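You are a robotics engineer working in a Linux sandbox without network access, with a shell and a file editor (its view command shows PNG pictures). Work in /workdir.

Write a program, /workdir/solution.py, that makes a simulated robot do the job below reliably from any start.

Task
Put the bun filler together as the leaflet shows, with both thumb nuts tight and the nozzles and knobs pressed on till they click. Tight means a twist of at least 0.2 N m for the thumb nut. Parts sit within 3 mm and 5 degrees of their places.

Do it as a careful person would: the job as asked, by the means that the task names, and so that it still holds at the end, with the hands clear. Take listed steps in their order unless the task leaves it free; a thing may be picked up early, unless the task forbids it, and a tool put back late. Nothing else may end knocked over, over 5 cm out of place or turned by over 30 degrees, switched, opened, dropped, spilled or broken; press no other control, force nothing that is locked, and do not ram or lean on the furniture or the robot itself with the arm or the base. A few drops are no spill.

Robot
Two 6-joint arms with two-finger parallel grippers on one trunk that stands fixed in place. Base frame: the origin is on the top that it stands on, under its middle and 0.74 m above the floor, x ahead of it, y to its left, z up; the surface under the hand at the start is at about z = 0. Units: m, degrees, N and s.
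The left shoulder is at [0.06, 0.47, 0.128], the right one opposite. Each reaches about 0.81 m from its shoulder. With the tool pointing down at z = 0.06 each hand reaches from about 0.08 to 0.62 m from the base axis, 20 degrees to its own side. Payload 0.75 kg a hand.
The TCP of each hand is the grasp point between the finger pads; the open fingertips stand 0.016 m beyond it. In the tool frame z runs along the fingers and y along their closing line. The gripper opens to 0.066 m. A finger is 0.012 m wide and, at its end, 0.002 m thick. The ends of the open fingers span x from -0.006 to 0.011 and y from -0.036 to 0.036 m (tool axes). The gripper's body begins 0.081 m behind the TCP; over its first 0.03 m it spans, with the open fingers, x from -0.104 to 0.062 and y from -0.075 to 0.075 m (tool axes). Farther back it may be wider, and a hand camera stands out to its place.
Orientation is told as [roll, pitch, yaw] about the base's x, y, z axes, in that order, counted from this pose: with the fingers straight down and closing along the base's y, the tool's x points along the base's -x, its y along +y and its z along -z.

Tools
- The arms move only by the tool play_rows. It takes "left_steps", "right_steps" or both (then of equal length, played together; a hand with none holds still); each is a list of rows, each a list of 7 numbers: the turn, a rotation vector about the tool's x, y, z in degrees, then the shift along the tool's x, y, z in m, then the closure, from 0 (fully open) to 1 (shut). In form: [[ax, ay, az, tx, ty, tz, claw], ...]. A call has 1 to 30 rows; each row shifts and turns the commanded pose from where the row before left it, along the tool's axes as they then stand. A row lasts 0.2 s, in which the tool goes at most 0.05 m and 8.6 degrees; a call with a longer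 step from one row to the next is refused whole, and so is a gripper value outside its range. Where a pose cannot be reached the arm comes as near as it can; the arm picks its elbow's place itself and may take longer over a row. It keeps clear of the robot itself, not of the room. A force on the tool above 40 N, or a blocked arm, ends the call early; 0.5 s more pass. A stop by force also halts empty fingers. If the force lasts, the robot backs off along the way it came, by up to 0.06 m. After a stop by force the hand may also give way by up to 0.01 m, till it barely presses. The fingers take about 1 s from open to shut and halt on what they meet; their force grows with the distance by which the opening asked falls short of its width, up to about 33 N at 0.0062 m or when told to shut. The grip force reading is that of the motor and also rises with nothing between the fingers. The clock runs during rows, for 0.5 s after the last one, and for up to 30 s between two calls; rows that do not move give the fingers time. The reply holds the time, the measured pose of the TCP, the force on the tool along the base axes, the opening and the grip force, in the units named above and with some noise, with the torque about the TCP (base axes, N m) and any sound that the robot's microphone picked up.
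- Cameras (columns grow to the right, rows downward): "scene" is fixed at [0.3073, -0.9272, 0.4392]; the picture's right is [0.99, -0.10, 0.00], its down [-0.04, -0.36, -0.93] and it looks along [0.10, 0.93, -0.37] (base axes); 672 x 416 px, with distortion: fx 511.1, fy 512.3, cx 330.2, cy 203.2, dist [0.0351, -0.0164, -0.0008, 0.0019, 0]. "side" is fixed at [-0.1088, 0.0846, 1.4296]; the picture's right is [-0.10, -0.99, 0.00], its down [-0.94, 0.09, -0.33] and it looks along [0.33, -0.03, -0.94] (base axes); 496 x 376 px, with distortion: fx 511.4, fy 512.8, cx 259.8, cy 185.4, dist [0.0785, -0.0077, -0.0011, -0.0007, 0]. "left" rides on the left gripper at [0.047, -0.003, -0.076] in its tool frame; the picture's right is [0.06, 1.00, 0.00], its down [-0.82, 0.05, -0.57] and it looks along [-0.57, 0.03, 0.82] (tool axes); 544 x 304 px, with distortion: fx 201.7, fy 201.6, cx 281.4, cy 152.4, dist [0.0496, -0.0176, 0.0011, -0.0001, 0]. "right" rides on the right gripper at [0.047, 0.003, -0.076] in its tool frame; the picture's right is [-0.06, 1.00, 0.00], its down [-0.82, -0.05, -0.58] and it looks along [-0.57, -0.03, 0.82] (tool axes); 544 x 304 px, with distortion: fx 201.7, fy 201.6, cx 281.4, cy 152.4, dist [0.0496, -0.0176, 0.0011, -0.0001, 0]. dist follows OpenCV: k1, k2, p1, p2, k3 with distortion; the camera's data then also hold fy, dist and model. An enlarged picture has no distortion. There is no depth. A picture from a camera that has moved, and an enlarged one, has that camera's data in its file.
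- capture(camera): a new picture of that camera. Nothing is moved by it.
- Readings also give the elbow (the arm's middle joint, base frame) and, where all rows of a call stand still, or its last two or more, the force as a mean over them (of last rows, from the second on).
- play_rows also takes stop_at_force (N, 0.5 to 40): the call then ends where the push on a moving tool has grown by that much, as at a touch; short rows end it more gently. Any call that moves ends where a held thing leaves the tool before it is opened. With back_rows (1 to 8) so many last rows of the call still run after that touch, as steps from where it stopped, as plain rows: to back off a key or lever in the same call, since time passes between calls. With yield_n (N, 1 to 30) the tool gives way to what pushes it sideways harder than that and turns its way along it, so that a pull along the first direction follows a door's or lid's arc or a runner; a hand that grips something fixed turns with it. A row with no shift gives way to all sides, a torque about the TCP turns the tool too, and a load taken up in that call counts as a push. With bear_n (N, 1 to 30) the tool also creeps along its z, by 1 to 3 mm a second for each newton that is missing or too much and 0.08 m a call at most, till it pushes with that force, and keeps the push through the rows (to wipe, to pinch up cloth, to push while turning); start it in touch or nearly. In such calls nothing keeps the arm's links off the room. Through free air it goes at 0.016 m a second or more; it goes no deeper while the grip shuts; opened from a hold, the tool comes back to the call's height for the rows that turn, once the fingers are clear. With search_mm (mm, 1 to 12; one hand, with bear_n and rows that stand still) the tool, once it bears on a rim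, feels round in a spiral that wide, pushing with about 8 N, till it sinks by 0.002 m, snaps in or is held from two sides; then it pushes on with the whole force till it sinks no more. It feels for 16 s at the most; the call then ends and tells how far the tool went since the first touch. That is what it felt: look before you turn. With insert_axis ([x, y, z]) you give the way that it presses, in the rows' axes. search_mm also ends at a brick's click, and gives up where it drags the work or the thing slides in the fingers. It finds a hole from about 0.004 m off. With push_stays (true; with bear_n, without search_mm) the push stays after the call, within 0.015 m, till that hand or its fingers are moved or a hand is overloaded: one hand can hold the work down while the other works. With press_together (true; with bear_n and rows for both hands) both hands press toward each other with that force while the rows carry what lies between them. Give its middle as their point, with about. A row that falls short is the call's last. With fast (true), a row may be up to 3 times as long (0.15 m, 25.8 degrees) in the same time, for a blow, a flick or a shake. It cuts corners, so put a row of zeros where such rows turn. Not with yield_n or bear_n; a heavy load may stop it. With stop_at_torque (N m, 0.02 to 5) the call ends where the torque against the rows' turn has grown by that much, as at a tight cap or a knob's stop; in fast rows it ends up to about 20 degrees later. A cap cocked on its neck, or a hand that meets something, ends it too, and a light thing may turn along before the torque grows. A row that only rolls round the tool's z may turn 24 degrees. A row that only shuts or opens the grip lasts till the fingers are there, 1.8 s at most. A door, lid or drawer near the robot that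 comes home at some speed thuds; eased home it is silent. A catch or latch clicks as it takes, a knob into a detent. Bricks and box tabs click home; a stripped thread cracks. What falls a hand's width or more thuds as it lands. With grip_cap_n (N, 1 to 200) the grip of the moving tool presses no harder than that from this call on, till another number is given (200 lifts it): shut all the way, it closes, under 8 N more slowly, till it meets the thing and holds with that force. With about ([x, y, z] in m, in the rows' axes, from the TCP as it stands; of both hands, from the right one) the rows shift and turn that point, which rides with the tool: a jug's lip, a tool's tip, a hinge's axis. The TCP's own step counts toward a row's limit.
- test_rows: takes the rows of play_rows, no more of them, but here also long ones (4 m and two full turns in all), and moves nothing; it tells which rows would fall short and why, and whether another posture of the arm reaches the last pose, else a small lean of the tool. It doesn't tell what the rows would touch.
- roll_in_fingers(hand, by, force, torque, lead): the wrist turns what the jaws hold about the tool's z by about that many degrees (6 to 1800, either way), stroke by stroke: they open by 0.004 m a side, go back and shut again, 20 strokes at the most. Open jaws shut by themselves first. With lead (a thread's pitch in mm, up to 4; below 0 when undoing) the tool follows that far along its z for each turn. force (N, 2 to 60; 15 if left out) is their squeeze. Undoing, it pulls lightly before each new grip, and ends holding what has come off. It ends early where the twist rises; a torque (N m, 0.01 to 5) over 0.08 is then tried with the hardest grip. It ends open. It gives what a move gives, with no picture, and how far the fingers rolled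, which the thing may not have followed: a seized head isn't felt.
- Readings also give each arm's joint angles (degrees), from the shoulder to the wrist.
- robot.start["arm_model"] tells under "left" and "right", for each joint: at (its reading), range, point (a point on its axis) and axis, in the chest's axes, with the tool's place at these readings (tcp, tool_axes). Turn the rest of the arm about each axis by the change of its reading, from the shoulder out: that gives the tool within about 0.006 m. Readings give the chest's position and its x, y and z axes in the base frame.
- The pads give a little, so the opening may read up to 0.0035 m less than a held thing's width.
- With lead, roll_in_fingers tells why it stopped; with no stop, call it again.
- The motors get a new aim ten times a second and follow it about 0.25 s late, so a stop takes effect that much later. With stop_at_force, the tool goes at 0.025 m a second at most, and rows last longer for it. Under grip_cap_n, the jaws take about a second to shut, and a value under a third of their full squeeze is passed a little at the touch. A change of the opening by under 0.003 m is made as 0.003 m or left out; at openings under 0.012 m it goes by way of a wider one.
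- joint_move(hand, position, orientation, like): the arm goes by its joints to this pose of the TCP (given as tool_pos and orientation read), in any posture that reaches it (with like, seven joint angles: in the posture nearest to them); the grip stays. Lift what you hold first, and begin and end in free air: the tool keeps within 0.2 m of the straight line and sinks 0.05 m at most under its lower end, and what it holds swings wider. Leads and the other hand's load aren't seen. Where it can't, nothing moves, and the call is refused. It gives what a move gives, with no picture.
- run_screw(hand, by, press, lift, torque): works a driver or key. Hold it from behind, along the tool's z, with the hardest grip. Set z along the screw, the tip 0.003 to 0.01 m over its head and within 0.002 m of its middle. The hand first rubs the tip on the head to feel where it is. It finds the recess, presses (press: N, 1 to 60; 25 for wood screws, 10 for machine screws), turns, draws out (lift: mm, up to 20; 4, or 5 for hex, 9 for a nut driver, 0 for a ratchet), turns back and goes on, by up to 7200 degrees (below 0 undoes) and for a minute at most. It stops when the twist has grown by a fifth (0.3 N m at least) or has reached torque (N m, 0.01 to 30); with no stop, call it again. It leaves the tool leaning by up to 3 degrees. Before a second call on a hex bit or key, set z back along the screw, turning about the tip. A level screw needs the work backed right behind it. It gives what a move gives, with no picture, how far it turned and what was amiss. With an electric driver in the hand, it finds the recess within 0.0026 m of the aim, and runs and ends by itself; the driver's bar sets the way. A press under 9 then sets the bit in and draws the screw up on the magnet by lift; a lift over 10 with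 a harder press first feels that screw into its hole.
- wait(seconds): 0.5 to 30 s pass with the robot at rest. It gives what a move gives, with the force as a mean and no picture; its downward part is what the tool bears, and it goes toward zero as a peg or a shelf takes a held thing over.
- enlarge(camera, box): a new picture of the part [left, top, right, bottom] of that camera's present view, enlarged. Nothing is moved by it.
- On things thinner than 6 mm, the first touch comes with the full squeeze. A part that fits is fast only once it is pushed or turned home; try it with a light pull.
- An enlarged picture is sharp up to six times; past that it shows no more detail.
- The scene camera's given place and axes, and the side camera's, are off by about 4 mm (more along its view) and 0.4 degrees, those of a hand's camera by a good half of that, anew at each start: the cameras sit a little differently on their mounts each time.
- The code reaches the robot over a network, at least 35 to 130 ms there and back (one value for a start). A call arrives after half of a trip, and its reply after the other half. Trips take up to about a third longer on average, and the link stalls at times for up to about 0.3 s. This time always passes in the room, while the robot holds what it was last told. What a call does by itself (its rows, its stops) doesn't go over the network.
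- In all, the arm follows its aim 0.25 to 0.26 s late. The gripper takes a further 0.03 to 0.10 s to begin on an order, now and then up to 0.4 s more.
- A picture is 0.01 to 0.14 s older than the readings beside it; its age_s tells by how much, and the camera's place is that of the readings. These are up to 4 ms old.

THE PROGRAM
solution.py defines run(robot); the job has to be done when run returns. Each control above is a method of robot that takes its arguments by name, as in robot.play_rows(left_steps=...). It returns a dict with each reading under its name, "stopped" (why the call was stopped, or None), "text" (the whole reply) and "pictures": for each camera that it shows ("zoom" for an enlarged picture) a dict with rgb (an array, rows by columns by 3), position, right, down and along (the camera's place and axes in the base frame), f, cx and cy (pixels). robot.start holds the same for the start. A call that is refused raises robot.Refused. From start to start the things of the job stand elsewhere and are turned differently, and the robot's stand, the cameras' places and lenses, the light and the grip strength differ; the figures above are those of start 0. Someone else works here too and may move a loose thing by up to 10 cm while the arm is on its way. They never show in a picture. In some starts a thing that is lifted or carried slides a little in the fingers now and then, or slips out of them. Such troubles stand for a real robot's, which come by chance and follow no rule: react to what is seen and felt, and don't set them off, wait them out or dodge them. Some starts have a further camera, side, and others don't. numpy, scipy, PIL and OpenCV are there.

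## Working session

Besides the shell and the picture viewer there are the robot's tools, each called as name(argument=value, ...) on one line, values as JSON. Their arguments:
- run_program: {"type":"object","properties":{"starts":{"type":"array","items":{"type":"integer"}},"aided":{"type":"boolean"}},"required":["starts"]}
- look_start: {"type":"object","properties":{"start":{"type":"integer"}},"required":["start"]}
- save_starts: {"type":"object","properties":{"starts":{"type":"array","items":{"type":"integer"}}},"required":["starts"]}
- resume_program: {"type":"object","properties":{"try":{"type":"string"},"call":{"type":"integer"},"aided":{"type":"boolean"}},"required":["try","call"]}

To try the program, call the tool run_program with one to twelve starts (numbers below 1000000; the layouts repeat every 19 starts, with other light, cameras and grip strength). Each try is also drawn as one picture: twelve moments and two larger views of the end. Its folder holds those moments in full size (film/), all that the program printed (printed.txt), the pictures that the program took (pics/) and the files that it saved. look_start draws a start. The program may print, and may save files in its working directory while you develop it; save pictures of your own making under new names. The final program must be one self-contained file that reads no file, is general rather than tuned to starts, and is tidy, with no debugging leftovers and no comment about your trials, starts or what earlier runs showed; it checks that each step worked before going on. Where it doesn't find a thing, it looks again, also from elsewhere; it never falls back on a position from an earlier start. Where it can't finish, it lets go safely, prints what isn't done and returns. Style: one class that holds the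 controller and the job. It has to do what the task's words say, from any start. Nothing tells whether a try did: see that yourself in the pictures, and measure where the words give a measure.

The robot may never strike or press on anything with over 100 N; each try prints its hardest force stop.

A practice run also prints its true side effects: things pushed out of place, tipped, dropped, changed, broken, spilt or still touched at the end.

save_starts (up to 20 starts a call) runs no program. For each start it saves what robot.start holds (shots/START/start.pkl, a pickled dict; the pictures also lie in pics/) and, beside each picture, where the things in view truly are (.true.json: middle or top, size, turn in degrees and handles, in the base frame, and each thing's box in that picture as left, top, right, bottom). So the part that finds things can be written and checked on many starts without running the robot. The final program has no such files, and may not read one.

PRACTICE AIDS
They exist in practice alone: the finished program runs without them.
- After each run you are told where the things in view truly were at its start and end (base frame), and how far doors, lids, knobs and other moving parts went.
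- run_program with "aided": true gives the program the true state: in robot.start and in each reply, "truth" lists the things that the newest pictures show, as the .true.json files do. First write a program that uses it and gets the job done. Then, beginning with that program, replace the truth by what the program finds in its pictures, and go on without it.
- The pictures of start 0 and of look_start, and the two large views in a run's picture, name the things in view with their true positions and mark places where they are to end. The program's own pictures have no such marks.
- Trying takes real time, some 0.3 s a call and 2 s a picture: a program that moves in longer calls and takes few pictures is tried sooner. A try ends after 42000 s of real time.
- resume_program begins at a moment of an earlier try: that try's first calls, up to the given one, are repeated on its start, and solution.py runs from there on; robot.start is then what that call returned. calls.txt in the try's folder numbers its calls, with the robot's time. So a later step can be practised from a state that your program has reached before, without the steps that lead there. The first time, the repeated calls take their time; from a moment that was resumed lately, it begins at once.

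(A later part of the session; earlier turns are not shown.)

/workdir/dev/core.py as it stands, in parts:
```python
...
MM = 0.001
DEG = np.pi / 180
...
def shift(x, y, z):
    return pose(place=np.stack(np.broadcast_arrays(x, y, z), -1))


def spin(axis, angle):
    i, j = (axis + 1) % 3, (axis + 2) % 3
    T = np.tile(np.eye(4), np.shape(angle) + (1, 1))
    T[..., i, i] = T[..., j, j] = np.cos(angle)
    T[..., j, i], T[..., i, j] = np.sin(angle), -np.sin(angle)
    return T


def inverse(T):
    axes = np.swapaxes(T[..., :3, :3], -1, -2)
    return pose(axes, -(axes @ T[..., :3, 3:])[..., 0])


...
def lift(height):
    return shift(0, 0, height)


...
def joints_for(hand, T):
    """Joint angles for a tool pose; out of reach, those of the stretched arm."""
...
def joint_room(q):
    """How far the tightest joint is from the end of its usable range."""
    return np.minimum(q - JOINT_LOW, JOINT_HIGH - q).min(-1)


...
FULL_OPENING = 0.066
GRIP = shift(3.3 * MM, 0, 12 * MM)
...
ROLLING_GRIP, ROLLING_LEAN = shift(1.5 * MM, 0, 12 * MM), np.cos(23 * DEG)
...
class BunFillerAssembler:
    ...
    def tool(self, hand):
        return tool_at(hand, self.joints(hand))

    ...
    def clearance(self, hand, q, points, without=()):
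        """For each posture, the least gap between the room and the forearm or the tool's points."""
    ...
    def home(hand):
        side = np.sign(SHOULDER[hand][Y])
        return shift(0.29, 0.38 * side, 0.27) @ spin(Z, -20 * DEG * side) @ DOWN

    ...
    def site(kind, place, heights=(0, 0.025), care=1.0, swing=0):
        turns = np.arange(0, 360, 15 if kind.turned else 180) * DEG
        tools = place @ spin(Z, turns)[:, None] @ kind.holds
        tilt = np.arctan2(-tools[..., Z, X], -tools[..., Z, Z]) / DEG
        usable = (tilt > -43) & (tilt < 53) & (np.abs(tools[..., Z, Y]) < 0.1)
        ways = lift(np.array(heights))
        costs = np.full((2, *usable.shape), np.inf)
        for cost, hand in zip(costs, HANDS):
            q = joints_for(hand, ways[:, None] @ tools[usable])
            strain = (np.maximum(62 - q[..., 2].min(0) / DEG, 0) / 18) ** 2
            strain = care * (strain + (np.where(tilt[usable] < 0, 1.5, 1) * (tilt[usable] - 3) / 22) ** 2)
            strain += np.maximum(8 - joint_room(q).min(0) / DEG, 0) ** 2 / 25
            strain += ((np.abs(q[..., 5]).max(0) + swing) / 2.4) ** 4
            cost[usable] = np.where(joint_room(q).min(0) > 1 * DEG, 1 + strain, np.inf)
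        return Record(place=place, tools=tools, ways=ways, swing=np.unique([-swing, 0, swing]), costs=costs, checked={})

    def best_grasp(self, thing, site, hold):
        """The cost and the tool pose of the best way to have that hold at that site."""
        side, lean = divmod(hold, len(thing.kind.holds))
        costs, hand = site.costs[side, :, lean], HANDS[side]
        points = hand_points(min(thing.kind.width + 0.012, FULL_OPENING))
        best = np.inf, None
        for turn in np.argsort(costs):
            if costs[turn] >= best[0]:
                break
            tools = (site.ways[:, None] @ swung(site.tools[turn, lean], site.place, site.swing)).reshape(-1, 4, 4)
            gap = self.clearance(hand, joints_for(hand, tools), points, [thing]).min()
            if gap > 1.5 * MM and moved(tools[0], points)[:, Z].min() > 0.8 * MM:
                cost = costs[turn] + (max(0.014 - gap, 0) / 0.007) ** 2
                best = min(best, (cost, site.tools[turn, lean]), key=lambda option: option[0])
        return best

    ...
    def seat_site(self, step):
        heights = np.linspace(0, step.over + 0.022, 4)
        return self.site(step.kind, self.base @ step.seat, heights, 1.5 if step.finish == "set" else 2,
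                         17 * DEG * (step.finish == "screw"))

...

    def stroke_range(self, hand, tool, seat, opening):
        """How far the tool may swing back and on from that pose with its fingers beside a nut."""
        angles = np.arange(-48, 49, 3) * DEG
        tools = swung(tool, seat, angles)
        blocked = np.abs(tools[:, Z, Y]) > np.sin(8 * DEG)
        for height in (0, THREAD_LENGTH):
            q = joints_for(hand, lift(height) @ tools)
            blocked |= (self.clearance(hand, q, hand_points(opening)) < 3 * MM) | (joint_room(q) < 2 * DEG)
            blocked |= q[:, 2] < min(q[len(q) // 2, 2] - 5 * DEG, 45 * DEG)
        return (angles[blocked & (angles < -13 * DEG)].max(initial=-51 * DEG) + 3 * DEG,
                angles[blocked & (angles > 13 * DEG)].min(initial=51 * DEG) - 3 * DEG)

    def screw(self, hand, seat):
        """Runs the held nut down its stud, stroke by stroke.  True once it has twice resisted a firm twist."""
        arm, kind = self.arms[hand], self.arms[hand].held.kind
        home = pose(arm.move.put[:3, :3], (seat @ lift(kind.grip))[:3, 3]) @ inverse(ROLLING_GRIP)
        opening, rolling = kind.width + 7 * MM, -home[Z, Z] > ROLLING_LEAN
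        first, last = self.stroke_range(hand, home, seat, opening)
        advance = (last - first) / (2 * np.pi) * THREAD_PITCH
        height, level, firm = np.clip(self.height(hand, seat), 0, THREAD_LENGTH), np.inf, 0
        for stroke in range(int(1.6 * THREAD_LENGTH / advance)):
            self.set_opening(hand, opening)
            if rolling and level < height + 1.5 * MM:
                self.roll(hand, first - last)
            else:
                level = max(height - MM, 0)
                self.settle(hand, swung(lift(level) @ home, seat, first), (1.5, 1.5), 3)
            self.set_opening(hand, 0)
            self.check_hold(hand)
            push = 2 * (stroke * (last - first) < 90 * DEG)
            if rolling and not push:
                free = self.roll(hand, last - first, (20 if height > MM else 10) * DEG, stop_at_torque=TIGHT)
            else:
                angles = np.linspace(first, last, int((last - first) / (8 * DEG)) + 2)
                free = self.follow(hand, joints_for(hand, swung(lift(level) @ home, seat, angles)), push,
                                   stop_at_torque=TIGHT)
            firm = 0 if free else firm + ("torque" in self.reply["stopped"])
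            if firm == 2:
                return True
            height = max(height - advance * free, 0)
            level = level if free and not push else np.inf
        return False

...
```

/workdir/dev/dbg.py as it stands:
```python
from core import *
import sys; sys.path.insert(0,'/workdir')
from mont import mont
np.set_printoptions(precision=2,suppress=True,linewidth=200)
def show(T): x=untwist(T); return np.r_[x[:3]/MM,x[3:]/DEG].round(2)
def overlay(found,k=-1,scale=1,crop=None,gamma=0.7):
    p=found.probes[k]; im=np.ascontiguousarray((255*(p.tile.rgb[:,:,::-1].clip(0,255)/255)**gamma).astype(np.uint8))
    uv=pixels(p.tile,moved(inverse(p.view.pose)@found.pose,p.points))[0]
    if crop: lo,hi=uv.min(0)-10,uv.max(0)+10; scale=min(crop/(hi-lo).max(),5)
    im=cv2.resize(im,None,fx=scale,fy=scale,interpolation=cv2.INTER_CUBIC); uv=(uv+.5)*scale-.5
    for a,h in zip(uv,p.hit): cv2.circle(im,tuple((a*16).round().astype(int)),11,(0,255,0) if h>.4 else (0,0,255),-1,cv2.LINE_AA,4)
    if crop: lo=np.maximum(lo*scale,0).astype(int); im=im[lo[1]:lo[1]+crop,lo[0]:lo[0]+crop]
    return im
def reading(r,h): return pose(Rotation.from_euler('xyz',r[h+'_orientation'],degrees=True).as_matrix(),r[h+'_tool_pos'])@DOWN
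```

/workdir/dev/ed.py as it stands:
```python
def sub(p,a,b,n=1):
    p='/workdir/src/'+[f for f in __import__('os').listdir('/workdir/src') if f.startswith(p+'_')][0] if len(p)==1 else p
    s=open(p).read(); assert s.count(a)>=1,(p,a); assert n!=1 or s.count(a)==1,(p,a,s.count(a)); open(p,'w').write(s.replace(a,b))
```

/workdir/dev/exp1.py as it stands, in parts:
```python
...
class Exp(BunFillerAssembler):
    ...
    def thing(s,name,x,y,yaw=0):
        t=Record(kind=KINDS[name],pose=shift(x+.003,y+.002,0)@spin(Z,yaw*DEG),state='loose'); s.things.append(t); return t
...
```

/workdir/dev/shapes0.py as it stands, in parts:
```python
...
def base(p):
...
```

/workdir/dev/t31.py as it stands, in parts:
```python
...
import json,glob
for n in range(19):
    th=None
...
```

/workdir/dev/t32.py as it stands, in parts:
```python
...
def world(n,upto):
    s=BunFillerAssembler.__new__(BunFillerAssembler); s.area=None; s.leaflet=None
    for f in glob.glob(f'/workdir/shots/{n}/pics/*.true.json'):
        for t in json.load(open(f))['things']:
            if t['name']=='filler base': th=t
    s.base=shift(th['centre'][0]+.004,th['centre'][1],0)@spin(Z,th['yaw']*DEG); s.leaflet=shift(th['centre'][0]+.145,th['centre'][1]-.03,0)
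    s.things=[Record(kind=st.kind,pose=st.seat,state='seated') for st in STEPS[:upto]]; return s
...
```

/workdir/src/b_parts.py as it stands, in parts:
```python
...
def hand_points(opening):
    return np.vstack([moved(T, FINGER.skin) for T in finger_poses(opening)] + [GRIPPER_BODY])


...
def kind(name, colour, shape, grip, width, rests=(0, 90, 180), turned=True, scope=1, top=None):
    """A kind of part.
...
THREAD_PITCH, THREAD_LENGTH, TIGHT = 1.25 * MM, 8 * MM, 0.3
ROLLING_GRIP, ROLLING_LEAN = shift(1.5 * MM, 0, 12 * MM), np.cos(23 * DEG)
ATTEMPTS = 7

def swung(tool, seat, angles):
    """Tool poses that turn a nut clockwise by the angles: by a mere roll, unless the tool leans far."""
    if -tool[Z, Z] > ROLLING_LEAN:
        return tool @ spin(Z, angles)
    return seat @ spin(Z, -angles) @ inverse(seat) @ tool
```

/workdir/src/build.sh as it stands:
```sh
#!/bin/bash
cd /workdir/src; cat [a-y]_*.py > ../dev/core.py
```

```bash
cd /workdir && cat src/c_vision* dev/harness.py dev/t32.py dev/t33.py lg
```

```text
# ---------------------------------------------------------------- seeing
#
# A view is a camera's pose, its tiles (enlarged pictures) and the bodies, as (shapes, pose),
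# that may stand in its way.

HUES = {"red": (1, 0.25), "yellow": (44, 0.25), "green": (145, 0.1), "blue": (220, 0.25)}


def tile_of(picture, white):
    rgb = cv2.GaussianBlur((picture["rgb"] / white).astype(np.float32), (0, 0), 0.7)
    gain = 1 / (32 * (cv2.blur(rgb.mean(2), (25, 25))[..., None] + 30))
    gx, gy = (cv2.Scharr(rgb, cv2.CV_32F, *order) * gain for order in ((1, 0), (0, 1)))
    return Record(rgb=rgb, gx=gx, gy=gy, f=float(picture["f"]), size=np.array(rgb.shape[1::-1]),
                  centre=np.array([picture["cx"], picture["cy"]]) - 0.5,
                  noise=1.5 * float(np.median(np.abs(gx[::3, ::3]))), maps={})


def white_of(picture):
    """The colour cast of a camera that sees mostly grey things."""
    rgb = picture["rgb"].reshape(-1, 3)[::7] + 1.0
    rgb = rgb[rgb.sum(1) > np.median(rgb.sum(1))]
    return np.median(rgb / rgb.mean(1, keepdims=True), 0)


def camera_pose(picture):
    u, _, v = np.linalg.svd(np.c_[picture["right"], picture["down"], picture["along"]])
    return pose(u @ v, picture["position"])


def pixels(tile, points):
    """Where points, given in the camera's frame, fall in the tile, and whether they do."""
    uv = points[..., :2] / np.maximum(points[..., 2:], 1e-3) * tile.f + tile.centre
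    return uv, ((uv > 2) & (uv < tile.size - 3)).all(-1) & (points[..., Z] > 0.02)


def in_sight(eye, points, bodies):
    free = np.ones(len(points), bool)
    for shapes, T in bodies:
        back = inverse(T)
        local_eye, local = moved(back, eye[None])[0], moved(back, points)
        for shape in shapes:
            free[free] = ~shape.hides(local_eye, local[free])
    return free


def outline(view, shapes, T, bodies=()):
    """Points, tangents and weights, in the body's frame, of the edges that the view shows."""
    eye = (inverse(T) @ view.pose)[:3, 3]
    points, tangents, normals, weights = map(np.concatenate, zip(*(shape.edges(eye) for shape in shapes)))
    keep = weights > 0
    lifted = points[keep] + 0.15 * MM * normals[keep] + 0.3 * MM * unit(eye - points[keep])
    keep[keep] = in_sight(view.pose[:3, 3], moved(T, lifted), [*view.bodies, (shapes, T), *bodies])
    return points[keep], tangents[keep], weights[keep]


def edge_map(tile, slack):
    """For eight directions, how well an edge of that direction shows within slack pixels."""
    if slack not in tile.maps:
        xx, yy, xy = (cv2.GaussianBlur(a.sum(2), (0, 0), 0.8)
                      for a in (tile.gx * tile.gx, tile.gy * tile.gy, tile.gx * tile.gy))
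        c, s = xx - yy, 2 * xy
        power = np.hypot(c, s) + 1e-12
        strength = power / (power + 6 * np.median(power[::3, ::3]))
        disc = cv2.getStructuringElement(cv2.MORPH_ELLIPSE, (2 * slack + 1,) * 2)
        layers = []
        for angle in np.arange(8, dtype=np.float32) * np.float32(np.pi / 4):
            agreeing = strength * np.maximum((c * np.cos(angle) + s * np.sin(angle)) / power, 0) ** 2
            layers.append(cv2.GaussianBlur(cv2.dilate(agreeing, disc), (0, 0), 0.5 + slack / 2))
        tile.maps[slack] = np.array(layers) - 0.6 * np.roll(layers, 4, 0)
    return tile.maps[slack]


def match(view, tile, slack, poses, edges, most=120):
    """How well an outline agrees with the picture at each of many poses."""
    points, tangents, weights = (a[::len(a) // most + 1].astype(np.float32) for a in edges)
    relative = (inverse(view.pose) @ poses).astype(np.float32)
    points, tangents = moved(relative, points), tangents @ np.swapaxes(relative[:, :3, :3], 1, 2)
    uv, inside = pixels(tile, points)
    along = tangents[..., :2] * points[..., 2:] - points[..., :2] * tangents[..., 2:]
    layer = np.round(np.arctan2(along[..., X], -along[..., Y]) * 8 / np.pi).astype(int) % 8
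    uv = np.where(inside[..., None], uv + 0.5, 0).astype(int)
    scores = np.where(inside, edge_map(tile, slack)[layer, uv[..., Y], uv[..., X]], 0.1)
    return scores @ weights / (weights.sum() + 1e-9)


def probe(view, tile, T, edges, reach):
    """The picture's edges that cross each outline point's normal within reach pixels."""
    points, tangents, weights = edges
    relative = inverse(view.pose) @ T
    seen = moved(relative, points)
    uv, keep = pixels(tile, seen)
    along = pixels(tile, moved(relative, points + 1e-4 * tangents))[0] - uv
    keep &= length(along) * seen[:, Z] > 0.2e-4 * tile.f
    if not keep.any():
        return None
    uv, along = uv[keep], unit(along[keep])
    across = np.c_[-along[:, Y], along[:, X]]
    steps = np.arange(-reach - 1, reach + 2)
    rakes = [((uv + side * along)[:, None] + steps[:, None] * across[:, None]).astype(np.float32)
             for side in (-1.3, 0, 1.3)]
    gx, gy = (sum(cv2.remap(g, rake, None, cv2.INTER_LINEAR) for rake in rakes) / 5.2 for g in (tile.gx, tile.gy))
    slope, skew = (length(gx * d[:, X, None, None] + gy * d[:, Y, None, None]) for d in (across, along))
    left, middle, right = slope[:, :-2], slope[:, 1:-1], slope[:, 2:]
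    power = np.maximum(middle - 1.3 * skew[:, 1:-1] - 0.8 * tile.noise, 0) ** 2
    trust = ((middle > left) & (middle >= right)) * power / (power + (2 * tile.noise + 0.002) ** 2)
    trust *= 0.7 + 0.3 * middle / (middle.max(1, keepdims=True) + 1e-9)
    offset = steps[1:-1] + (0.5 * (right - left) / np.maximum(2 * middle - left - right, 1e-9)).clip(-1, 1)
    best = np.argsort(-trust, 1)[:, :4]
    return Record(view=view, tile=tile, points=points[keep], weights=weights[keep], across=across,
                  found=(uv * across).sum(1)[:, None] + np.take_along_axis(offset, best, 1),
                  trust=np.take_along_axis(trust, best, 1))


def fit(view, shapes, guess, spread, bodies=(), start=None, reaches=(8, 4, 3)):
    """Fits a body, expected at guess with covariance spread, to the view's edges.

    Returns its pose, the information that the picture gave, the share of its outline that was
    found (quality) and how much outline there was to look for (extent).
    """
    T, prior = guess if start is None else start, np.linalg.inv(spread)
    for reach in reaches:
        edges = outline(view, shapes, T, bodies)
        probes = [p for tile in view.tiles for p in [probe(view, tile, T, edges, reach)] if p]
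        if not probes:
            return Record(pose=guess, information=np.zeros((6, 6)), quality=0, extent=0, probes=[])
        for blur in np.geomspace(reach / 2, max(reach / 5, 0.7), 6):
            relative = inverse(view.pose) @ T
            information, pull = np.zeros((6, 6)), np.zeros(6)
            for p in probes:
                seen = moved(relative, p.points)
                miss = p.found - (pixels(p.tile, seen)[0] * p.across).sum(1)[:, None]
                share = p.trust * np.exp(-0.5 * (miss / blur) ** 2)
                p.hit, total = share.max(1), share.sum(1)
                weight = p.weights * total / (total + 0.25) / (2 * blur) ** 2
                depth = np.maximum(seen[:, 2:], 0.02)
                rate = np.c_[p.across, -(p.across * seen[:, :2] / depth).sum(1)] * p.tile.f / depth
                rate = rate @ relative[:3, :3]
                rate = np.c_[rate, np.cross(p.points, rate)]
                information += rate.T @ (rate * weight[:, None])
                pull += rate.T @ (weight * (share * miss).sum(1) / (total + 1e-12))
            T = T @ twist(np.linalg.solve(information + prior, pull - prior @ untwist(inverse(guess) @ T)))
    extent = sum(p.weights.sum() for p in probes)
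    return Record(pose=T, information=information, extent=extent, probes=probes,
                  quality=sum(p.weights @ p.hit for p in probes) / (extent + 4))


def seek(view, shapes, guess, spread, bodies=(), slacks=(5, 2)):
    """Like fit, for a body that may be many pixels from where it is expected."""
    random, root = np.random.default_rng(0), np.linalg.cholesky(spread)
    tile, starts = view.tiles[0], [guess]
    for number, slack in enumerate(slacks):
        kept = []
        for start in starts:
            edges = outline(view, shapes, start, bodies)
            trials = start @ twist(random.normal(size=(1500 // len(starts), 6)) @ root.T * 0.3 ** number)
            kept += list(trials[np.argsort(-match(view, tile, slack, trials, edges))[:4 // len(starts)]])
        starts = kept
    fits = [fit(view, shapes, guess, spread, bodies, start) for start in [guess] + starts]
    return max(fits, key=lambda found: found.quality)


def sweep(view, shapes, stances, spots, slack):
    """For each stance, the score and the pose of its best match on one of the spots."""
    found = []
    for stance in stances:
        edges = outline(Record(pose=view.pose, bodies=[]), shapes, pose(place=spots.mean(0)) @ stance)
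        trials = pose(place=spots) @ stance
        scores = match(view, view.tiles[0], slack, trials, edges, 70)
        found.append((scores.max(), trials[scores.argmax()]))
    return sorted(found, key=lambda option: -option[0])


def tint(tile, colour):
    """Where the tile shows that colour."""
    if colour not in tile.maps:
        hue, saturation, value = cv2.split(cv2.cvtColor(tile.rgb, cv2.COLOR_RGB2HSV))
        if colour in HUES:
            wanted, least = HUES[colour]
            shown = (np.abs((hue - wanted + 180) % 360 - 180) < 21) & (saturation > least) & (value > 12)
        elif colour == "black":
            shown = (saturation < 0.4) & (value < 0.8 * np.percentile(value, 70))
        else:
            shown = saturation < 0.2
        tile.maps[colour] = shown.astype(np.float32)
    return tile.maps[colour]


def sample(view, tile, image, points):
    """The image's values where it shows the points, and whether it does."""
    uv, inside = pixels(tile, moved(inverse(view.pose), points))
    uv = np.where(inside[:, None], uv + 0.5, 0).astype(int)
    return image[uv[:, Y], uv[:, X]] * inside, inside


def colour_share(view, kind, T, bodies=()):
    """How much of what can be seen of a part at T has its colour."""
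    eye, points = view.pose[:3, 3], moved(T, kind.skin)
    points = points[in_sight(eye, points + 0.5 * MM * unit(eye - points), [*view.bodies, (kind.shapes, T), *bodies])]
    shown, inside = sample(view, view.tiles[-1], tint(view.tiles[-1], kind.colour), points)
    return shown.sum() / max(inside.sum(), 1)


def middle_of(kind, T):
    return (T @ lift(kind.height / 2))[:3, 3]


def guesses(view, kind, spots, bodies):
    """Poses, with their scores, at which a wide view may show a part of that kind resting on a spot."""
    tile, found = view.tiles[0], []
    busy = cv2.blur((length(np.dstack([tile.gx, tile.gy])) > 6 * tile.noise + 0.02).astype(np.float32), (15, 15))
    promise = np.minimum(busy / 0.1, cv2.blur(tint(tile, kind.colour), (7, 7)) / 0.4)
    for number, stance in enumerate(kind.stances):
        middles = spots + middle_of(kind, stance)
        likely = sample(view, tile, promise, middles)[0] >= 1
        likely[likely] = in_sight(view.pose[:3, 3], middles[likely], bodies)
        turns = np.arange(0, 180, 6) if not kind.turned else np.arange(0, 360, 15) if stance[Z, Z] ** 2 < 0.9 else [0]
        patches = np.floor(spots[likely, :2] / 0.05) @ (1, 1000)
        for patch in np.unique(patches):
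            score, T = sweep(view, kind.shapes, spin(Z, np.array(turns) * DEG) @ stance,
                             spots[likely][patches == patch], 1)[0]
            found.append(Record(kind=kind, pose=T, score=score, stance=number, middle=middle_of(kind, T)))
    return found


def table_doubt(kind, T, millimetres):
    """Covariance of a part that rests on the table about so many mm from T."""
    round_from_above = kind.turned and abs(T[Z, Z]) > 0.9
    level = inverse(T) @ pose(place=middle_of(kind, T))
    return doubt((millimetres, millimetres, 1.5), (0.5, 0.5, 0.05 if round_from_above else millimetres), level)


def at_rest(kind, T):
    """The resting pose nearest to T that has the part's grip in the same place."""
    stance = kind.stances[np.abs(kind.stances[:, Z, Z] - T[Z, Z]).argmin()]
    if not kind.turned:
        stance = spin(Z, heading(T)) @ stance
    elif abs(stance[Z, Z]) < 0.9:
        stance = spin(Z, np.arctan2(T[Y, Z], T[X, Z])) @ stance
    return pose(stance[:3, :3], (T @ lift(kind.grip))[:3, 3]) @ lift(-kind.grip)
"""Practice harness: logging, overlays, checkpoints."""
import sys,os,pickle,time,copy,traceback
import core
from dbg import *
class Tap:
    def __init__(s,robot): s._r=robot; s.n=0; s.start=robot.start; s.Refused=robot.Refused; s.t=robot.start.get('time_s',0); s.f=open('log.txt','a',buffering=1); s.texts=open('texts.txt','a',buffering=1); s.truth=robot.start.get('truth')
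    def __getattr__(s,k):
        fn=getattr(s._r,k)
        def call(**a):
            r=fn(**a); s.n+=1; s.t=r.get('time_s',s.t); s.truth=r.get('truth') or s.truth
            if k!='enlarge':
                s.texts.write(f'--- {s.n} {k} {({x:(y if not x.endswith("steps") else len(y)) for x,y in a.items()})}\n{r["text"]}\n')
                if r['stopped']: s.log('STOP',r['stopped'][:110])
                x=[l for l in r['text'].split('\n') if l and not l.startswith(('left','right','chest','time','stop'))]
                if x: s.log('TEXT',x,[k for k in r if 'sound' in k or 'heard' in k])
            return r
        return call
    def log(s,*a): s.f.write(f'[{s.n} {s.t:.0f}s] '+' '.join(f'{x:.2f}' if isinstance(x,float) else str(x) for x in a)+'\n')
class P(pickle.Pickler):
    def persistent_id(s,o):
        if isinstance(o,Record) and getattr(o,'name',None) in KINDS and KINDS[o.name] is o: return o.name
class U(pickle.Unpickler):
    def persistent_load(s,n): return KINDS[n]
def dump(o,f): P(open(f,'wb')).dump(o)
def load(f): return U(open(f,'rb')).load()
def checkpoint(job,name):
    st={k:v for k,v in vars(job).items() if k not in('robot',) and not callable(v)}
    dump(dict(st=st,n=job.robot.n,pics=job.robot.start['pictures'],t=job.robot.t),f'ck_{name}.pkl'); job.robot.log('checkpoint',name)
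def restore(cls,tap,path,back=0):
    d=load(path); job=cls.__new__(cls); vars(job).update(d['st']); job.robot=tap; job.reply=d['st'].get('reply',tap.start); tap.start=dict(tap.start,pictures=d['pics']); tap.n=d['n']-back; return job
def snap(job,name,im):
    os.makedirs('dbg',exist_ok=True); cv2.imwrite(f'dbg/{job.robot.n:04d}_{name}.jpg',im,[cv2.IMWRITE_JPEG_QUALITY,88])
def slim(view):
    return Record(camera=view.camera,pose=view.pose,fingers=[T for _,T in view.bodies],pics=[t.pic for t in view.tiles])
def fat(v):
    return Record(camera=v.camera,pose=v.pose,bodies=[([FINGER],T) for T in v.fingers],tiles=[_tile_of(dict(p,rgb=cv2.imread(p['rgb'])[:,:,::-1]) if isinstance(p['rgb'],str) else p) for p in v.pics])
_tile=core.tile_of
def _tile_of(p,w=None):
    w=p['white'] if w is None else w; t=_tile(p,w); t.pic=dict(p,white=w); return t
core.tile_of=_tile_of
import functools,inspect
class Traced(BunFillerAssembler):
    """Logs what the job does."""
    snaps=True
    def log(s,*a): s.robot.log(*a)
    def trace(s):
        s.__dict__.setdefault('moves',[]); s.__dict__.setdefault('views',[]); f0=core.__dict__.setdefault('_fit0',core.fit); s0=core.__dict__.setdefault('_seek0',core.seek); depth=[0]
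        def note(f,guess,tag,view,shapes,a,k):
            fr=sys._getframe(2); who=fr.f_code.co_name
            if who=='examine': who=fr.f_back.f_code.co_name
            if who not in SNAP: return
            s.log('    ',who,tag,f'q{f.quality:.2f} e{f.extent:.0f}',show(inverse(guess)@f.pose).round(1))
            if s.snaps and f.probes: snap(s,who+'_'+tag,overlay(f))
        def fit(view,shapes,guess,*a,**k):
            f=f0(view,shapes,guess,*a,**k)
            if not depth[0]: note(f,guess,'fit',view,shapes,a,k)
            return f
        def seek(view,shapes,guess,*a,**k):
            depth[0]+=1
            try: f=s0(view,shapes,guess,*a,**k)
            finally: depth[0]-=1
            note(f,guess,'seek',view,shapes,a,k); return f
        core.fit,core.seek=fit,seek
        def pr(*a):
            s.log('PRINT',*a); print(*a)
        core.print=pr
    def drive(s,hand,path,speed=1.0,free=True,**o):
        a=s.arms[hand]; r=dict(h=hand,q0=s.joints(hand),goal=np.array(path[-1]),d0=a.direction.copy(),drift=a.drift.copy(),droop=a.droop[1],free=free,t0=s.robot.t,tip=s.tip(hand),held=a.held.kind.name if a.held else None,off=a.offset.copy())
        ok=super().drive(hand,path,speed,free,**o)
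        r.update(q=s.joints(hand),d=a.direction.copy(),cmd=a.command.copy(),t=s.robot.t,ok=ok); s.moves.append(r); return ok
    def where(s,hand,seat): return (show(inverse(seat)@s.held_pose(hand))[:3].round(1) if s.arms[hand].held else None),'F',s.reply[hand+'_force']
    def settle(s,hand,target,*a,**k):
        n=s.robot.n; ok=super().settle(hand,target,*a,**k); s.log('   settle',ok,s.robot.n-n,((s.tool(hand)-target)[:3]@np.r_[s.tip(hand),1]/MM).round(1)); return ok
    def sink(s,hand,seat,*a,**k):
        s._seat=seat; ok=super().sink(hand,seat,*a,**k); s.log('  SINK',ok,*s.where(hand,seat)); return ok
    def stir(s,hand,*a,**k):
        s.log('   stir from',*s.where(hand,s._seat)); return super().stir(hand,*a,**k)
    def bear(s,hand,target,force):
        super().bear(hand,target,force); s.log('   bear',force,((s.tool(hand)-target)[:3]@np.r_[s.tip(hand),1]/MM).round(1),*s.where(hand,s._seat),s.opening(hand)/MM)
    def plan(s,thing,step):
        t=time.process_time(); m=super().plan(thing,step); tl=lambda T:int(round(np.arctan2(-T[2,0],-T[2,2])/DEG))
        s.log('PLAN',thing.kind.name,(thing.pose[:3,3]/MM).round(),None if m is None else f'{m.hand} {tl(m.take)}/{tl(m.put)} cost {m.cost:.1f} to {"seat" if m.place is None else (m.place[:3,3]/MM).round()}',f'{time.process_time()-t:.0f}s'); return m
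    def measure_hold(s,hand,view=None):
        super().measure_hold(hand,view); a=s.arms[hand]
        s.log('   hold',(a.hold@lift(a.held.kind.grip))[:3,3].round(4)/MM,'axis',(np.arcsin(a.hold[:2,2])/DEG).round(1),'w',s.opening(hand)/MM)
    def spot(s,view):
        s.views.append(dict(view=slim(view),known=list(s.things),close=[],base=s.base,leaflet=s.leaflet)); t=time.process_time(); n=len(s.things); super().spot(view)
        s.log('SPOT',view.camera,(view.pose[:3,3]/MM).round(),f'{time.process_time()-t:.0f}s',len(s.views[-1]['close']),'looks',[x.kind.name for x in s.things[n:]])
        snap(s,'wide',view.tiles[0].pic['rgb'][:,:,::-1])
    def identify(s,camera,rivals):
        s._ex=[]; rivals=list(rivals); n=len(s.things); ex=s.examine
        def examine(view,kind,T,*a):
            f=ex(view,kind,T,*a); s._ex.append((view,kind,T,f)); return f
        s.examine=examine
        try: super().identify(camera,rivals)
        finally: del s.examine
        ok=len(s.things)>n
        s.views[-1]['close'].append(dict(view=slim(s._ex[0][0]),rivals=rivals,ok=ok,res=[(k.name,T,f.quality,f.extent,f.pose) for v,k,T,f in s._ex]))
        v,k,T,f=max(s._ex,key=lambda e:e[3].quality); s._ex=None
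        if f.probes:
            im=overlay(f); cv2.putText(im,f'{ok} {k.name} {T[2,2]:.1f} q{f.quality:.2f} s{max(g.score for g in rivals):.2f}',(5,25),0,.8,(0,255,255),2); snap(s,'id',im)
    def placement(s,hand,thing,step):
        e=super().placement(hand,thing,step); s.log('PLACED',thing.kind.name,show(e).round(1),'clicked',s.clicked,s.truth(s.base@step.seat@lift(thing.kind.height/2))); return e
    def truth(s,T):
        try:
            tr=s.robot.truth
            if not tr: return ''
            if isinstance(tr,dict): tr=tr['things']
            b=min(tr,key=lambda t:length(np.array(t['centre'])-T[:3,3]))
            return f"truth {b['name']} {((np.array(b['centre'])-T[:3,3])/MM).round()} tilt {b.get('tilt')}" if length(np.array(b['centre'])-T[:3,3])<.03 else ''
        except Exception as e: return repr(e)+str(s.robot.truth)[:200]
    def stroke_range(s,*a):
        r=super().stroke_range(*a); s.log('STROKES',np.array(r)/DEG); return r
    def play(s,hand,*a,**o):
        ok=super().play(hand,*a,**o)
        if 'stop_at_torque' in o:
            s._k+=1
            if s._k%5==1 or not ok: s.log('   turn',s._k,*s.where(hand,s._seat),'T',s.reply[hand+'_torque'][2],s.opening(hand)/MM,(s.arms[hand].drift/MM).round(1))
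        return ok
    def screw(s,hand,seat):
        s._k=0; s._seat=seat; ok=super().screw(hand,seat); s.log('SCREWED',ok,s._k); return ok
    def search(s,*a,**k):
        super().search(*a,**k); s.log('MISSING',[k.name for k in s.missing()])
    def carry_out(s,step):
        i=[x is step for x in STEPS].index(True); s.log('STEP',i,step.kind.name); s._seat=s.base@step.seat; super().carry_out(step); checkpoint(s,i)
    def go(s,first=None,last=len(STEPS)):
        s.trace()
        try:
            if first is None:
                if not s.persist(s.get_bearings): return
                s.log('base',show(s.base),'leaflet',None if s.leaflet is None else show(s.leaflet)); checkpoint(s,'bearings')
            if first in (None,'search'):
                if not s.persist(s.search): return
                for t in s.things: s.log('  thing',t.kind.name,(middle_of(t.kind,t.pose)/MM).round(),t.pose[:3,2].round(2),s.truth(t.pose@lift(t.kind.height/2)))
                checkpoint(s,'search'); first=0
            for i in range(first,last):
                if not s.persist(s.carry_out,STEPS[i]): s.log('FAILED',i); print('FAILED',i); break
            else: s.log('DONE',last)
            s.persist(s.park)
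        except Exception: s.log(traceback.format_exc()); print(traceback.format_exc())
        checkpoint(s,'end')
def again(robot,run,name,first,last=len(STEPS),cls=Traced):
    import glob
    restore(cls,Tap(robot),glob.glob(f'/workdir/runs/{run}*/ck_{name}.pkl')[0]).go(first,last)
SNAP=('locate','measure_hold','measure_seat','measure_filler','placement')
from harness import *
import json,glob
def world(n,upto):
    s=BunFillerAssembler.__new__(BunFillerAssembler); s.area=None; s.leaflet=None
    for f in glob.glob(f'/workdir/shots/{n}/pics/*.true.json'):
        for t in json.load(open(f))['things']:
            if t['name']=='filler base': th=t
    s.base=shift(th['centre'][0]+.004,th['centre'][1],0)@spin(Z,th['yaw']*DEG); s.leaflet=shift(th['centre'][0]+.145,th['centre'][1]-.03,0)
    s.things=[Record(kind=st.kind,pose=st.seat,state='seated') for st in STEPS[:upto]]; return s
if __name__=='__main__':
  for n in (0,1,2,3,4,5,6,7,9,10,12,18):
    out=[]
    for i in map(int,sys.argv[1:]):
        s=world(n,i); step=STEPS[i]; site=s.seat_site(step); th=Record(kind=step.kind); o=[]
        for h in np.flatnonzero(np.isfinite(site.costs.min(1).ravel())):
            c,T=s.best_grasp(th,site,h)
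            if T is not None: o.append((c,h,T))
        o.sort(key=lambda x:x[0])
        for c,h,T in o[:2]:
            hand=HANDS[h//72]; q=joints_for(hand,T); r=np.array(s.stroke_range(hand,T@GRIP@inverse(ROLLING_GRIP),site.place,.0346))/DEG if step.finish=='screw' else ''
            out.append(f'{i}:{hand[0]} c{c:.1f} lean{(h%72)*5-175} e{q[2]/DEG:.0f} {r}')
    print(n,' | '.join(out))
from t32 import *
for n in (0,3,10,12):
    s=world(n,7); step=STEPS[7]; seat=s.base@step.seat; pts=hand_points(.034); res=[]
    for hand in HANDS:
      for lean in range(-45,46,5):
        best=None
        for turn in range(0,360,5):
            T=seat@spin(Z,turn*DEG)@lift(.016)@spin(Y,-lean*DEG)@DOWN@inverse(ROLLING_GRIP)
            q=joints_for(hand,T)
            if joint_room(q)<2*DEG or abs(q[5])>2.4: continue
            a=np.arange(-36,37,3)*DEG; g=np.minimum(*[s.clearance(hand,joints_for(hand,lift(h)@T@spin(Z,a)),pts) for h in (0,.008)])
            bl=g<2.5*MM
            if bl[12]: continue
            lo=a[bl&(a<0)].max(initial=-39*DEG)+3*DEG; hi=a[bl&(a>0)].min(initial=39*DEG)-3*DEG; r=min(-lo,hi)/DEG
            e=joints_for(hand,lift(.008)@T)[2]/DEG
            sc=min(r,21)+min(e,55)/3
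            if best is None or sc>best[0]: best=(sc,f'{hand[0]} lean{lean} turn{turn} e{e:.0f} ±{r:.0f}')
        if best and best[0]>20: res.append(best[1])
    print(n,res)
#!/bin/bash
# lg RUN [START]
d=$(ls -d /workdir/runs/$1_start${2:-*} | head -1); cat $d/log.txt | tr -s ' ' | sed 's/\[ /[/g; s/ \]/]/g'
```

```bash
cd /workdir && bash src/build.sh && cd dev && time python t33.py && cat ed.py && ls ../runs | tail -5
```

```text
0 ['l lean-45 turn285 e66 ±6', 'l lean-35 turn285 e62 ±3', 'l lean0 turn175 e34 ±15', 'l lean5 turn165 e20 ±15', 'l lean40 turn105 e64 ±3', 'l lean45 turn105 e66 ±30', 'r lean-45 turn285 e73 ±6', 'r lean-35 turn285 e64 ±3', 'r lean-30 turn0 e60 ±9', 'r lean-25 turn0 e53 ±12', 'r lean-20 turn0 e45 ±18', 'r lean-15 turn5 e31 ±33', 'r lean15 turn180 e32 ±18', 'r lean20 turn180 e44 ±12', 'r lean25 turn180 e52 ±9', 'r lean30 turn180 e59 ±3', 'r lean40 turn105 e68 ±3', 'r lean45 turn105 e73 ±30']
3 ['l lean-45 turn285 e53 ±6', 'l lean45 turn105 e53 ±30', 'r lean-45 turn285 e85 ±6', 'r lean-35 turn285 e77 ±3', 'r lean-30 turn0 e72 ±9', 'r lean-25 turn0 e67 ±12', 'r lean-20 turn0 e61 ±18', 'r lean-15 turn0 e54 ±36', 'r lean-10 turn5 e45 ±36', 'r lean5 turn175 e34 ±24', 'r lean10 turn170 e47 ±24', 'r lean15 turn180 e53 ±18', 'r lean20 turn180 e60 ±12', 'r lean25 turn180 e66 ±9', 'r lean30 turn180 e71 ±3', 'r lean40 turn105 e80 ±3', 'r lean45 turn105 e84 ±30']
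10 ['l lean-45 turn285 e76 ±6', 'l lean-35 turn285 e72 ±3', 'l lean-15 turn340 e24 ±15', 'l lean-10 turn345 e31 ±21', 'l lean0 turn180 e47 ±21', 'l lean5 turn175 e39 ±24', 'l lean10 turn170 e30 ±24', 'l lean40 turn105 e74 ±3', 'l lean45 turn105 e76 ±30', 'r lean-45 turn285 e61 ±6', 'r lean-30 turn0 e47 ±9', 'r lean25 turn180 e35 ±9', 'r lean40 turn105 e55 ±3', 'r lean45 turn105 e60 ±30']
12 ['l lean-45 turn285 e64 ±6', 'l lean-35 turn285 e59 ±3', 'l lean40 turn105 e61 ±3', 'l lean45 turn105 e64 ±30', 'r lean-45 turn285 e64 ±6', 'r lean-35 turn285 e53 ±3', 'r lean-30 turn0 e44 ±9', 'r lean-25 turn0 e34 ±12', 'r lean40 turn105 e58 ±3', 'r lean45 turn105 e63 ±30']
def sub(p,a,b,n=1):
    p='/workdir/src/'+[f for f in __import__('os').listdir('/workdir/src') if f.startswith(p+'_')][0] if len(p)==1 else p
    s=open(p).read(); assert s.count(a)>=1,(p,a); assert n!=1 or s.count(a)==1,(p,a,s.count(a)); open(p,'w').write(s.replace(a,b))
026_start0
027_start0
028_start0
029_start0
029_start1
real	0m50.795s
user	0m50.162s
sys	0m0.369s
```

View /workdir/start0/pics/000_scene.png

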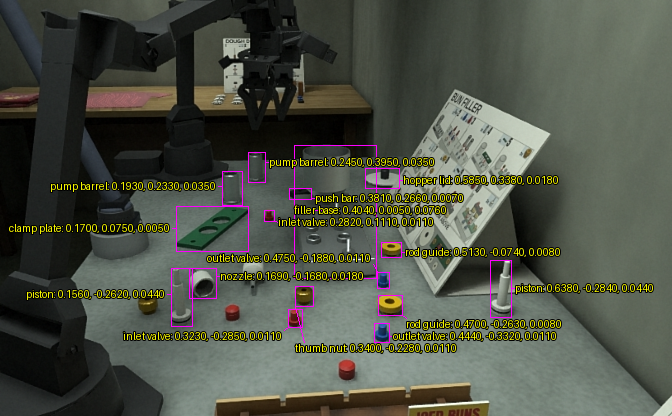

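```bash
cd /workdir/dev && cat > t34.py <<'E'
from t32 import *
for n in (12,0,13):
    s=world(n,7); step=STEPS[7]; seat=s.base@step.seat; pts=hand_points(.0346); res=[]
    print(n,show(s.base))
    for hand in HANDS:
      for lean in (-55,-50,-45,-40,-35,-30,-25,25,30,35,40,45,50,55,60):
        a=np.arange(0,360,3)*DEG
        T=seat@spin(Z,a)@lift(.016)@spin(Y,-lean*DEG)@DOWN@inverse(ROLLING_GRIP)
        ok=np.ones(len(a),bool); gs=[]
        for h in (0,.008,.03):
            q=joints_for(hand,lift(h)@T); ok&=(joint_room(q)>2*DEG)&(q[:,2]>35*DEG)
        if not ok.any(): continue
        g=np.zeros(len(a)); g[ok]=np.min([s.clearance(hand,joints_for(hand,lift(h)@T[ok]),pts) for h in (0,.008,.02,.036)],0)
        good=g>2.5*MM
        if good.any(): print('  ',hand,lean,[f'{int(round(x/DEG))}:{y/MM:.0f}' for x,y in zip(a[good],g[good])],'e',(q[good,2]/DEG).round()[[0,-1]])
E
python t34.py | tr -d "',"
```

```text
12 [441.  15.   0.   0.   0. -90.]
   left -55 [276:4 279:8 282:7 285:5 288:4] e [76. 63.]
   left -50 [282:6 285:5 288:3] e [68. 61.]
   left -45 [285:3 288:4] e [62. 59.]
   left -40 [282:4 285:4 288:3] e [63. 56.]
   left -35 [285:3 288:3] e [56. 53.]
   left 35 [105:4 108:3] e [56. 53.]
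   left 40 [102:4 105:5 108:3] e [62. 56.]
   left 45 [96:3 99:3 102:3 105:3 108:4] e [71. 58.]
   left 50 [102:4 105:6 108:5 111:3] e [68. 57.]
   left 55 [99:6 102:8 105:6 108:4 111:3] e [73. 59.]
   left 60 [93:4 96:8 99:8 102:8 105:7 108:5 111:3] e [81. 60.]
   right -55 [276:4 279:8 282:7 285:5 288:4] e [62. 73.]
   right -50 [282:6 285:5 288:3] e [64. 69.]
   right -45 [285:3 288:4] e [62. 65.]
   right -40 [282:4 285:4 288:3] e [54. 59.]
   right -35 [285:3 288:3] e [50. 52.]
   right -30 [0:4 3:4 354:3 357:4] e [41. 43.]
   right -25 [351:3] e [37. 37.]
   right 30 [180:4] e [39. 39.]
   right 35 [105:4 108:3] e [49. 51.]
   right 40 [102:4 105:5 108:3] e [53. 58.]
   right 45 [96:3 99:3 102:3 105:3 108:4] e [53. 64.]
   right 50 [102:4 105:6 108:5 111:3] e [64. 71.]
   right 55 [99:6 102:8 105:6 108:4 111:3] e [65. 75.]
   right 60 [93:4 96:8 99:8 102:8 105:7 108:5 111:3] e [61. 78.]
0 [408.   5.   0.   0.   0. -90.]
   left -55 [276:4 279:8 282:7 285:5 288:4] e [78. 65.]
   left -50 [282:6 285:5 288:3] e [70. 63.]
   left -45 [285:3 288:4] e [65. 61.]
   left -40 [282:4 285:4 288:3] e [65. 59.]
   left -35 [285:3 288:3] e [60. 57.]
   left 35 [105:4 108:3] e [59. 57.]
   left 40 [102:4 105:5 108:3] e [65. 59.]
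   left 45 [96:3 99:3 102:3 105:3 108:4] e [73. 61.]
   left 50 [102:4 105:6 108:5 111:3] e [70. 59.]
   left 55 [99:6 102:8 105:6 108:4 111:3] e [75. 61.]
   left 60 [93:4 96:8 99:8 102:8 105:7 108:5 111:3] e [82. 62.]
   right -55 [276:4 279:8 282:7 285:5 288:4] e [71. 81.]
   right -50 [282:6 285:5 288:3] e [73. 78.]
   right -45 [285:3 288:4] e [72. 74.]
   right -40 [282:4 285:4 288:3] e [65. 69.]
   right -35 [285:3 288:3] e [62. 64.]
   right -30 [0:4 3:4 6:3 354:3 357:4] e [57. 59.]
   right -25 [0:7 3:7 6:5 9:3 351:3 354:5 357:7] e [50. 52.]
   right 25 [174:4 177:5 180:7 183:5 186:4] e [52. 45.]
   right 30 [180:4] e [56. 56.]
   right 35 [105:4 108:3] e [61. 63.]
   right 40 [102:4 105:5 108:3] e [64. 68.]
   right 45 [96:3 99:3 102:3 105:3 108:4] e [64. 73.]
   right 50 [102:4 105:6 108:5 111:3] e [73. 79.]
   right 55 [99:6 102:8 105:6 108:4 111:3] e [73. 83.]
   right 60 [93:4 96:8 99:8 102:8 105:7 108:5 111:3] e [70. 86.]
13 [401. -30.   0.   0.   0. -90.]
   left -55 [276:4 279:8 282:7 285:5 288:4] e [67. 50.]
   left -50 [282:6 285:5 288:3] e [57. 49.]
   left -45 [285:3 288:4] e [51. 46.]
   left -40 [282:4 285:4 288:3] e [52. 44.]
   left -35 [285:3 288:3] e [45. 41.]
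   left 35 [105:4 108:3] e [45. 40.]
   left 40 [102:4 105:5 108:3] e [52. 43.]
   left 45 [96:3 99:3 102:3 105:3 108:4] e [62. 46.]
   left 50 [102:4 105:6 108:5 111:3] e [57. 43.]
   left 55 [99:6 102:8 105:6 108:4 111:3] e [63. 45.]
   left 60 [93:4 96:8 99:8 102:8 105:7 108:5 111:3] e [72. 46.]
   right -55 [276:4 279:8 282:7 285:5 288:4] e [83. 92.]
   right -50 [282:6 285:5 288:3] e [85. 89.]
   right -45 [285:3 288:4] e [83. 85.]
   right -40 [282:4 285:4 288:3] e [78. 81.]
   right -35 [285:3 288:3] e [75. 76.]
   right -30 [0:4 3:4 6:3 354:3 357:4] e [70. 71.]
   right -25 [0:7 3:7 6:5 9:3 351:3 354:5 357:7] e [64. 66.]
   right 25 [174:4 177:5 180:7 183:5 186:4] e [66. 61.]
   right 30 [180:4] e [69. 69.]
   right 35 [105:4 108:3] e [74. 76.]
   right 40 [102:4 105:5 108:3] e [77. 80.]
   right 45 [96:3 99:3 102:3 105:3 108:4] e [77. 84.]
   right 50 [102:4 105:6 108:5 111:3] e [84. 90.]
   right 55 [99:6 102:8 105:6 108:4 111:3] e [85. 93.]
   right 60 [93:4 96:8 99:8 102:8 105:7 108:5 111:3] e [82. 96.]
```

```bash
cd /workdir && cat > /tmp/e.py <<'E'
from ed import sub
sub('b','''ROLLING_GRIP, ROLLING_LEAN = shift(1.5 * MM, 0, 12 * MM), np.cos(23 * DEG)''','''ROLLING_GRIP, ROLLING_LEAN = shift(1.5 * MM, 0, 12 * MM), 22 * DEG''')
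sub('b','''def swung(tool, seat, angles):
    """Tool poses that turn a nut clockwise by the angles: by a mere roll, unless the tool leans far."""
    if -tool[Z, Z] > ROLLING_LEAN:
        return tool @ spin(Z, angles)
    return seat @ spin(Z, -angles) @ inverse(seat) @ tool''','''def lean_of(tool):
    """How far the tool leans from pointing down; above zero, its camera is on the low side."""
    return np.arctan2(-tool[..., Z, X], -tool[..., Z, Z])


def swung(tool, angles):
    """Tool poses that turn a nut clockwise by the angles: by a mere roll, unless the tool leans far."""
    axis = lift(GRIP[Z, 3]) @ spin(Y, lean_of(tool) - np.clip(lean_of(tool), -ROLLING_LEAN, ROLLING_LEAN))
    return tool @ axis @ spin(Z, angles) @ inverse(axis)''')
sub('g','''np.arange(0, 360, 15 if kind.turned else 180)''','''np.arange(0, 360, 5 if swing else 15 if kind.turned else 180)''')
sub('g','''np.arctan2(-tools[..., Z, X], -tools[..., Z, Z]) / DEG''','''lean_of(tools) / DEG''')
sub('g','''points = hand_points(min(thing.kind.width + 0.012, FULL_OPENING))''','''points = hand_points(min(thing.kind.width + (0.012 if len(site.swing) == 1 else 0.007), FULL_OPENING))''')
sub('g','''swung(site.tools[turn, lean], site.place, site.swing)''','''swung(site.tools[turn, lean], site.swing)''')
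sub('g','17 * DEG * (step','10 * DEG * (step')
sub('h','''    def stroke_range(self, hand, tool, seat, opening):''','''    def stroke_range(self, hand, tool, opening):''')
sub('h','swung(tool, seat, angles)','swung(tool, angles)')
sub('h','(angles < -13 * DEG)','(angles < -10 * DEG)')
sub('h','(angles > 13 * DEG)','(angles > 10 * DEG)')
sub('h','-home[Z, Z] > ROLLING_LEAN','abs(lean_of(home)) < ROLLING_LEAN')
sub('h','self.stroke_range(hand, home, seat, opening)','self.stroke_range(hand, home, opening)')
sub('h','@ home, seat, first)','@ home, first)')
sub('h','@ home, seat, angles)','@ home, angles)')
sub('/workdir/dev/t32.py',',site.place,.0346',',.0346')
sub('/workdir/dev/t32.py','(0,1,2,3,4,5,6,7,9,10,12,18)','range(19)')
sub('/workdir/dev/t32.py','o[:2]','o[:3]')
E
PYTHONPATH=dev python /tmp/e.py && bash src/build.sh && cd dev && time python t32.py 7
```

```text
0 7:r c6.8 lean25 e52 [-9.  9.] | 7:r c7.6 lean20 e44 [-12.  12.] | 7:r c10.8 lean15 e40 [-30.   9.]
1 7:l c3.7 lean5 e57 [-24.  24.] | 7:r c4.2 lean20 e56 [-12.  12.] | 7:l c4.3 lean0 e63 [-27.  15.]
2 7:r c2.3 lean5 e64 [-24.  36.] | 7:r c3.5 lean10 e57 [-27.  27.] | 7:r c3.6 lean0 e68 [-15.  39.]
3 7:r c3.5 lean15 e53 [-18.  18.] | 7:r c3.7 lean20 e60 [-12.  12.] | 7:r c4.9 lean10 e46 [-39.  27.]
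4 7:l c2.4 lean5 e84 [-33.  27.] | 7:l c2.5 lean10 e82 [-36.  27.] | 7:l c3.3 lean15 e77 [-18.  18.]
5 7:r c2.4 lean15 e61 [-18.  18.] | 7:r c2.8 lean10 e54 [-39.  27.] | 7:r c3.4 lean20 e67 [-12.  12.]
6 7:l c3.8 lean5 e55 [-30.  24.] | 7:l c4.2 lean0 e61 [-33.  15.] | 7:l c5.0 lean10 e52 [-42.  12.]
7 7:r c3.3 lean15 e54 [-18.  18.] | 7:r c3.7 lean20 e61 [-12.  12.] | 7:r c4.7 lean10 e47 [-39.  27.]
8 7:r c2.3 lean15 e62 [-18.  18.] | 7:r c2.4 lean10 e56 [-39.  27.] | 7:r c3.4 lean20 e68 [-12.  12.]
9 7:l c2.7 lean5 e65 [-27.  27.] | 7:l c3.0 lean10 e60 [-30.  27.] | 7:l c3.9 lean0 e70 [-33.  15.]
10 7:l c6.4 lean0 e49 [-33.  15.] | 7:l c8.2 lean5 e42 [-36.  18.] | 7:l c10.7 lean10 e39 [-48.   9.]
11 7:l c3.7 lean5 e57 [-24.  24.] | 7:r c4.2 lean20 e56 [-12.  12.] | 7:l c4.3 lean0 e63 [-27.  15.]
12 7:r c11.5 lean45 e64 [-9. 12.] | 7:l c11.7 lean45 e64 [-9. 12.] | 7:r c13.3 lean50 e68 [-9. 15.]
13 7:r c3.5 lean15 e53 [-18.  18.] | 7:r c3.7 lean20 e60 [-12.  12.] | 7:r c4.9 lean10 e46 [-39.  27.]
14 7:l c5.0 lean0 e55 [-27.  15.] | 7:l c5.5 lean5 e48 [-27.  24.] | 7:l c7.5 lean10 e44 [-39.  12.]
15 7:r c3.5 lean15 e53 [-18.  18.] | 7:r c3.7 lean20 e60 [-12.  12.] | 7:r c4.9 lean10 e46 [-39.  27.]
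16 7:r c3.5 lean15 e53 [-18.  18.] | 7:r c3.7 lean20 e60 [-12.  12.] | 7:r c4.9 lean10 e46 [-39.  27.]
17 7:r c3.3 lean15 e54 [-18.  18.] | 7:r c3.7 lean20 e61 [-12.  12.] | 7:r c4.5 lean10 e47 [-39.  27.]
18 7:r c3.9 lean20 e58 [-12.  12.] | 7:r c4.0 lean15 e51 [-18.  18.] | 7:r c5.4 lean25 e65 [-9.  9.]
real	1m12.455s
user	1m11.564s
sys	0m0.158s
```

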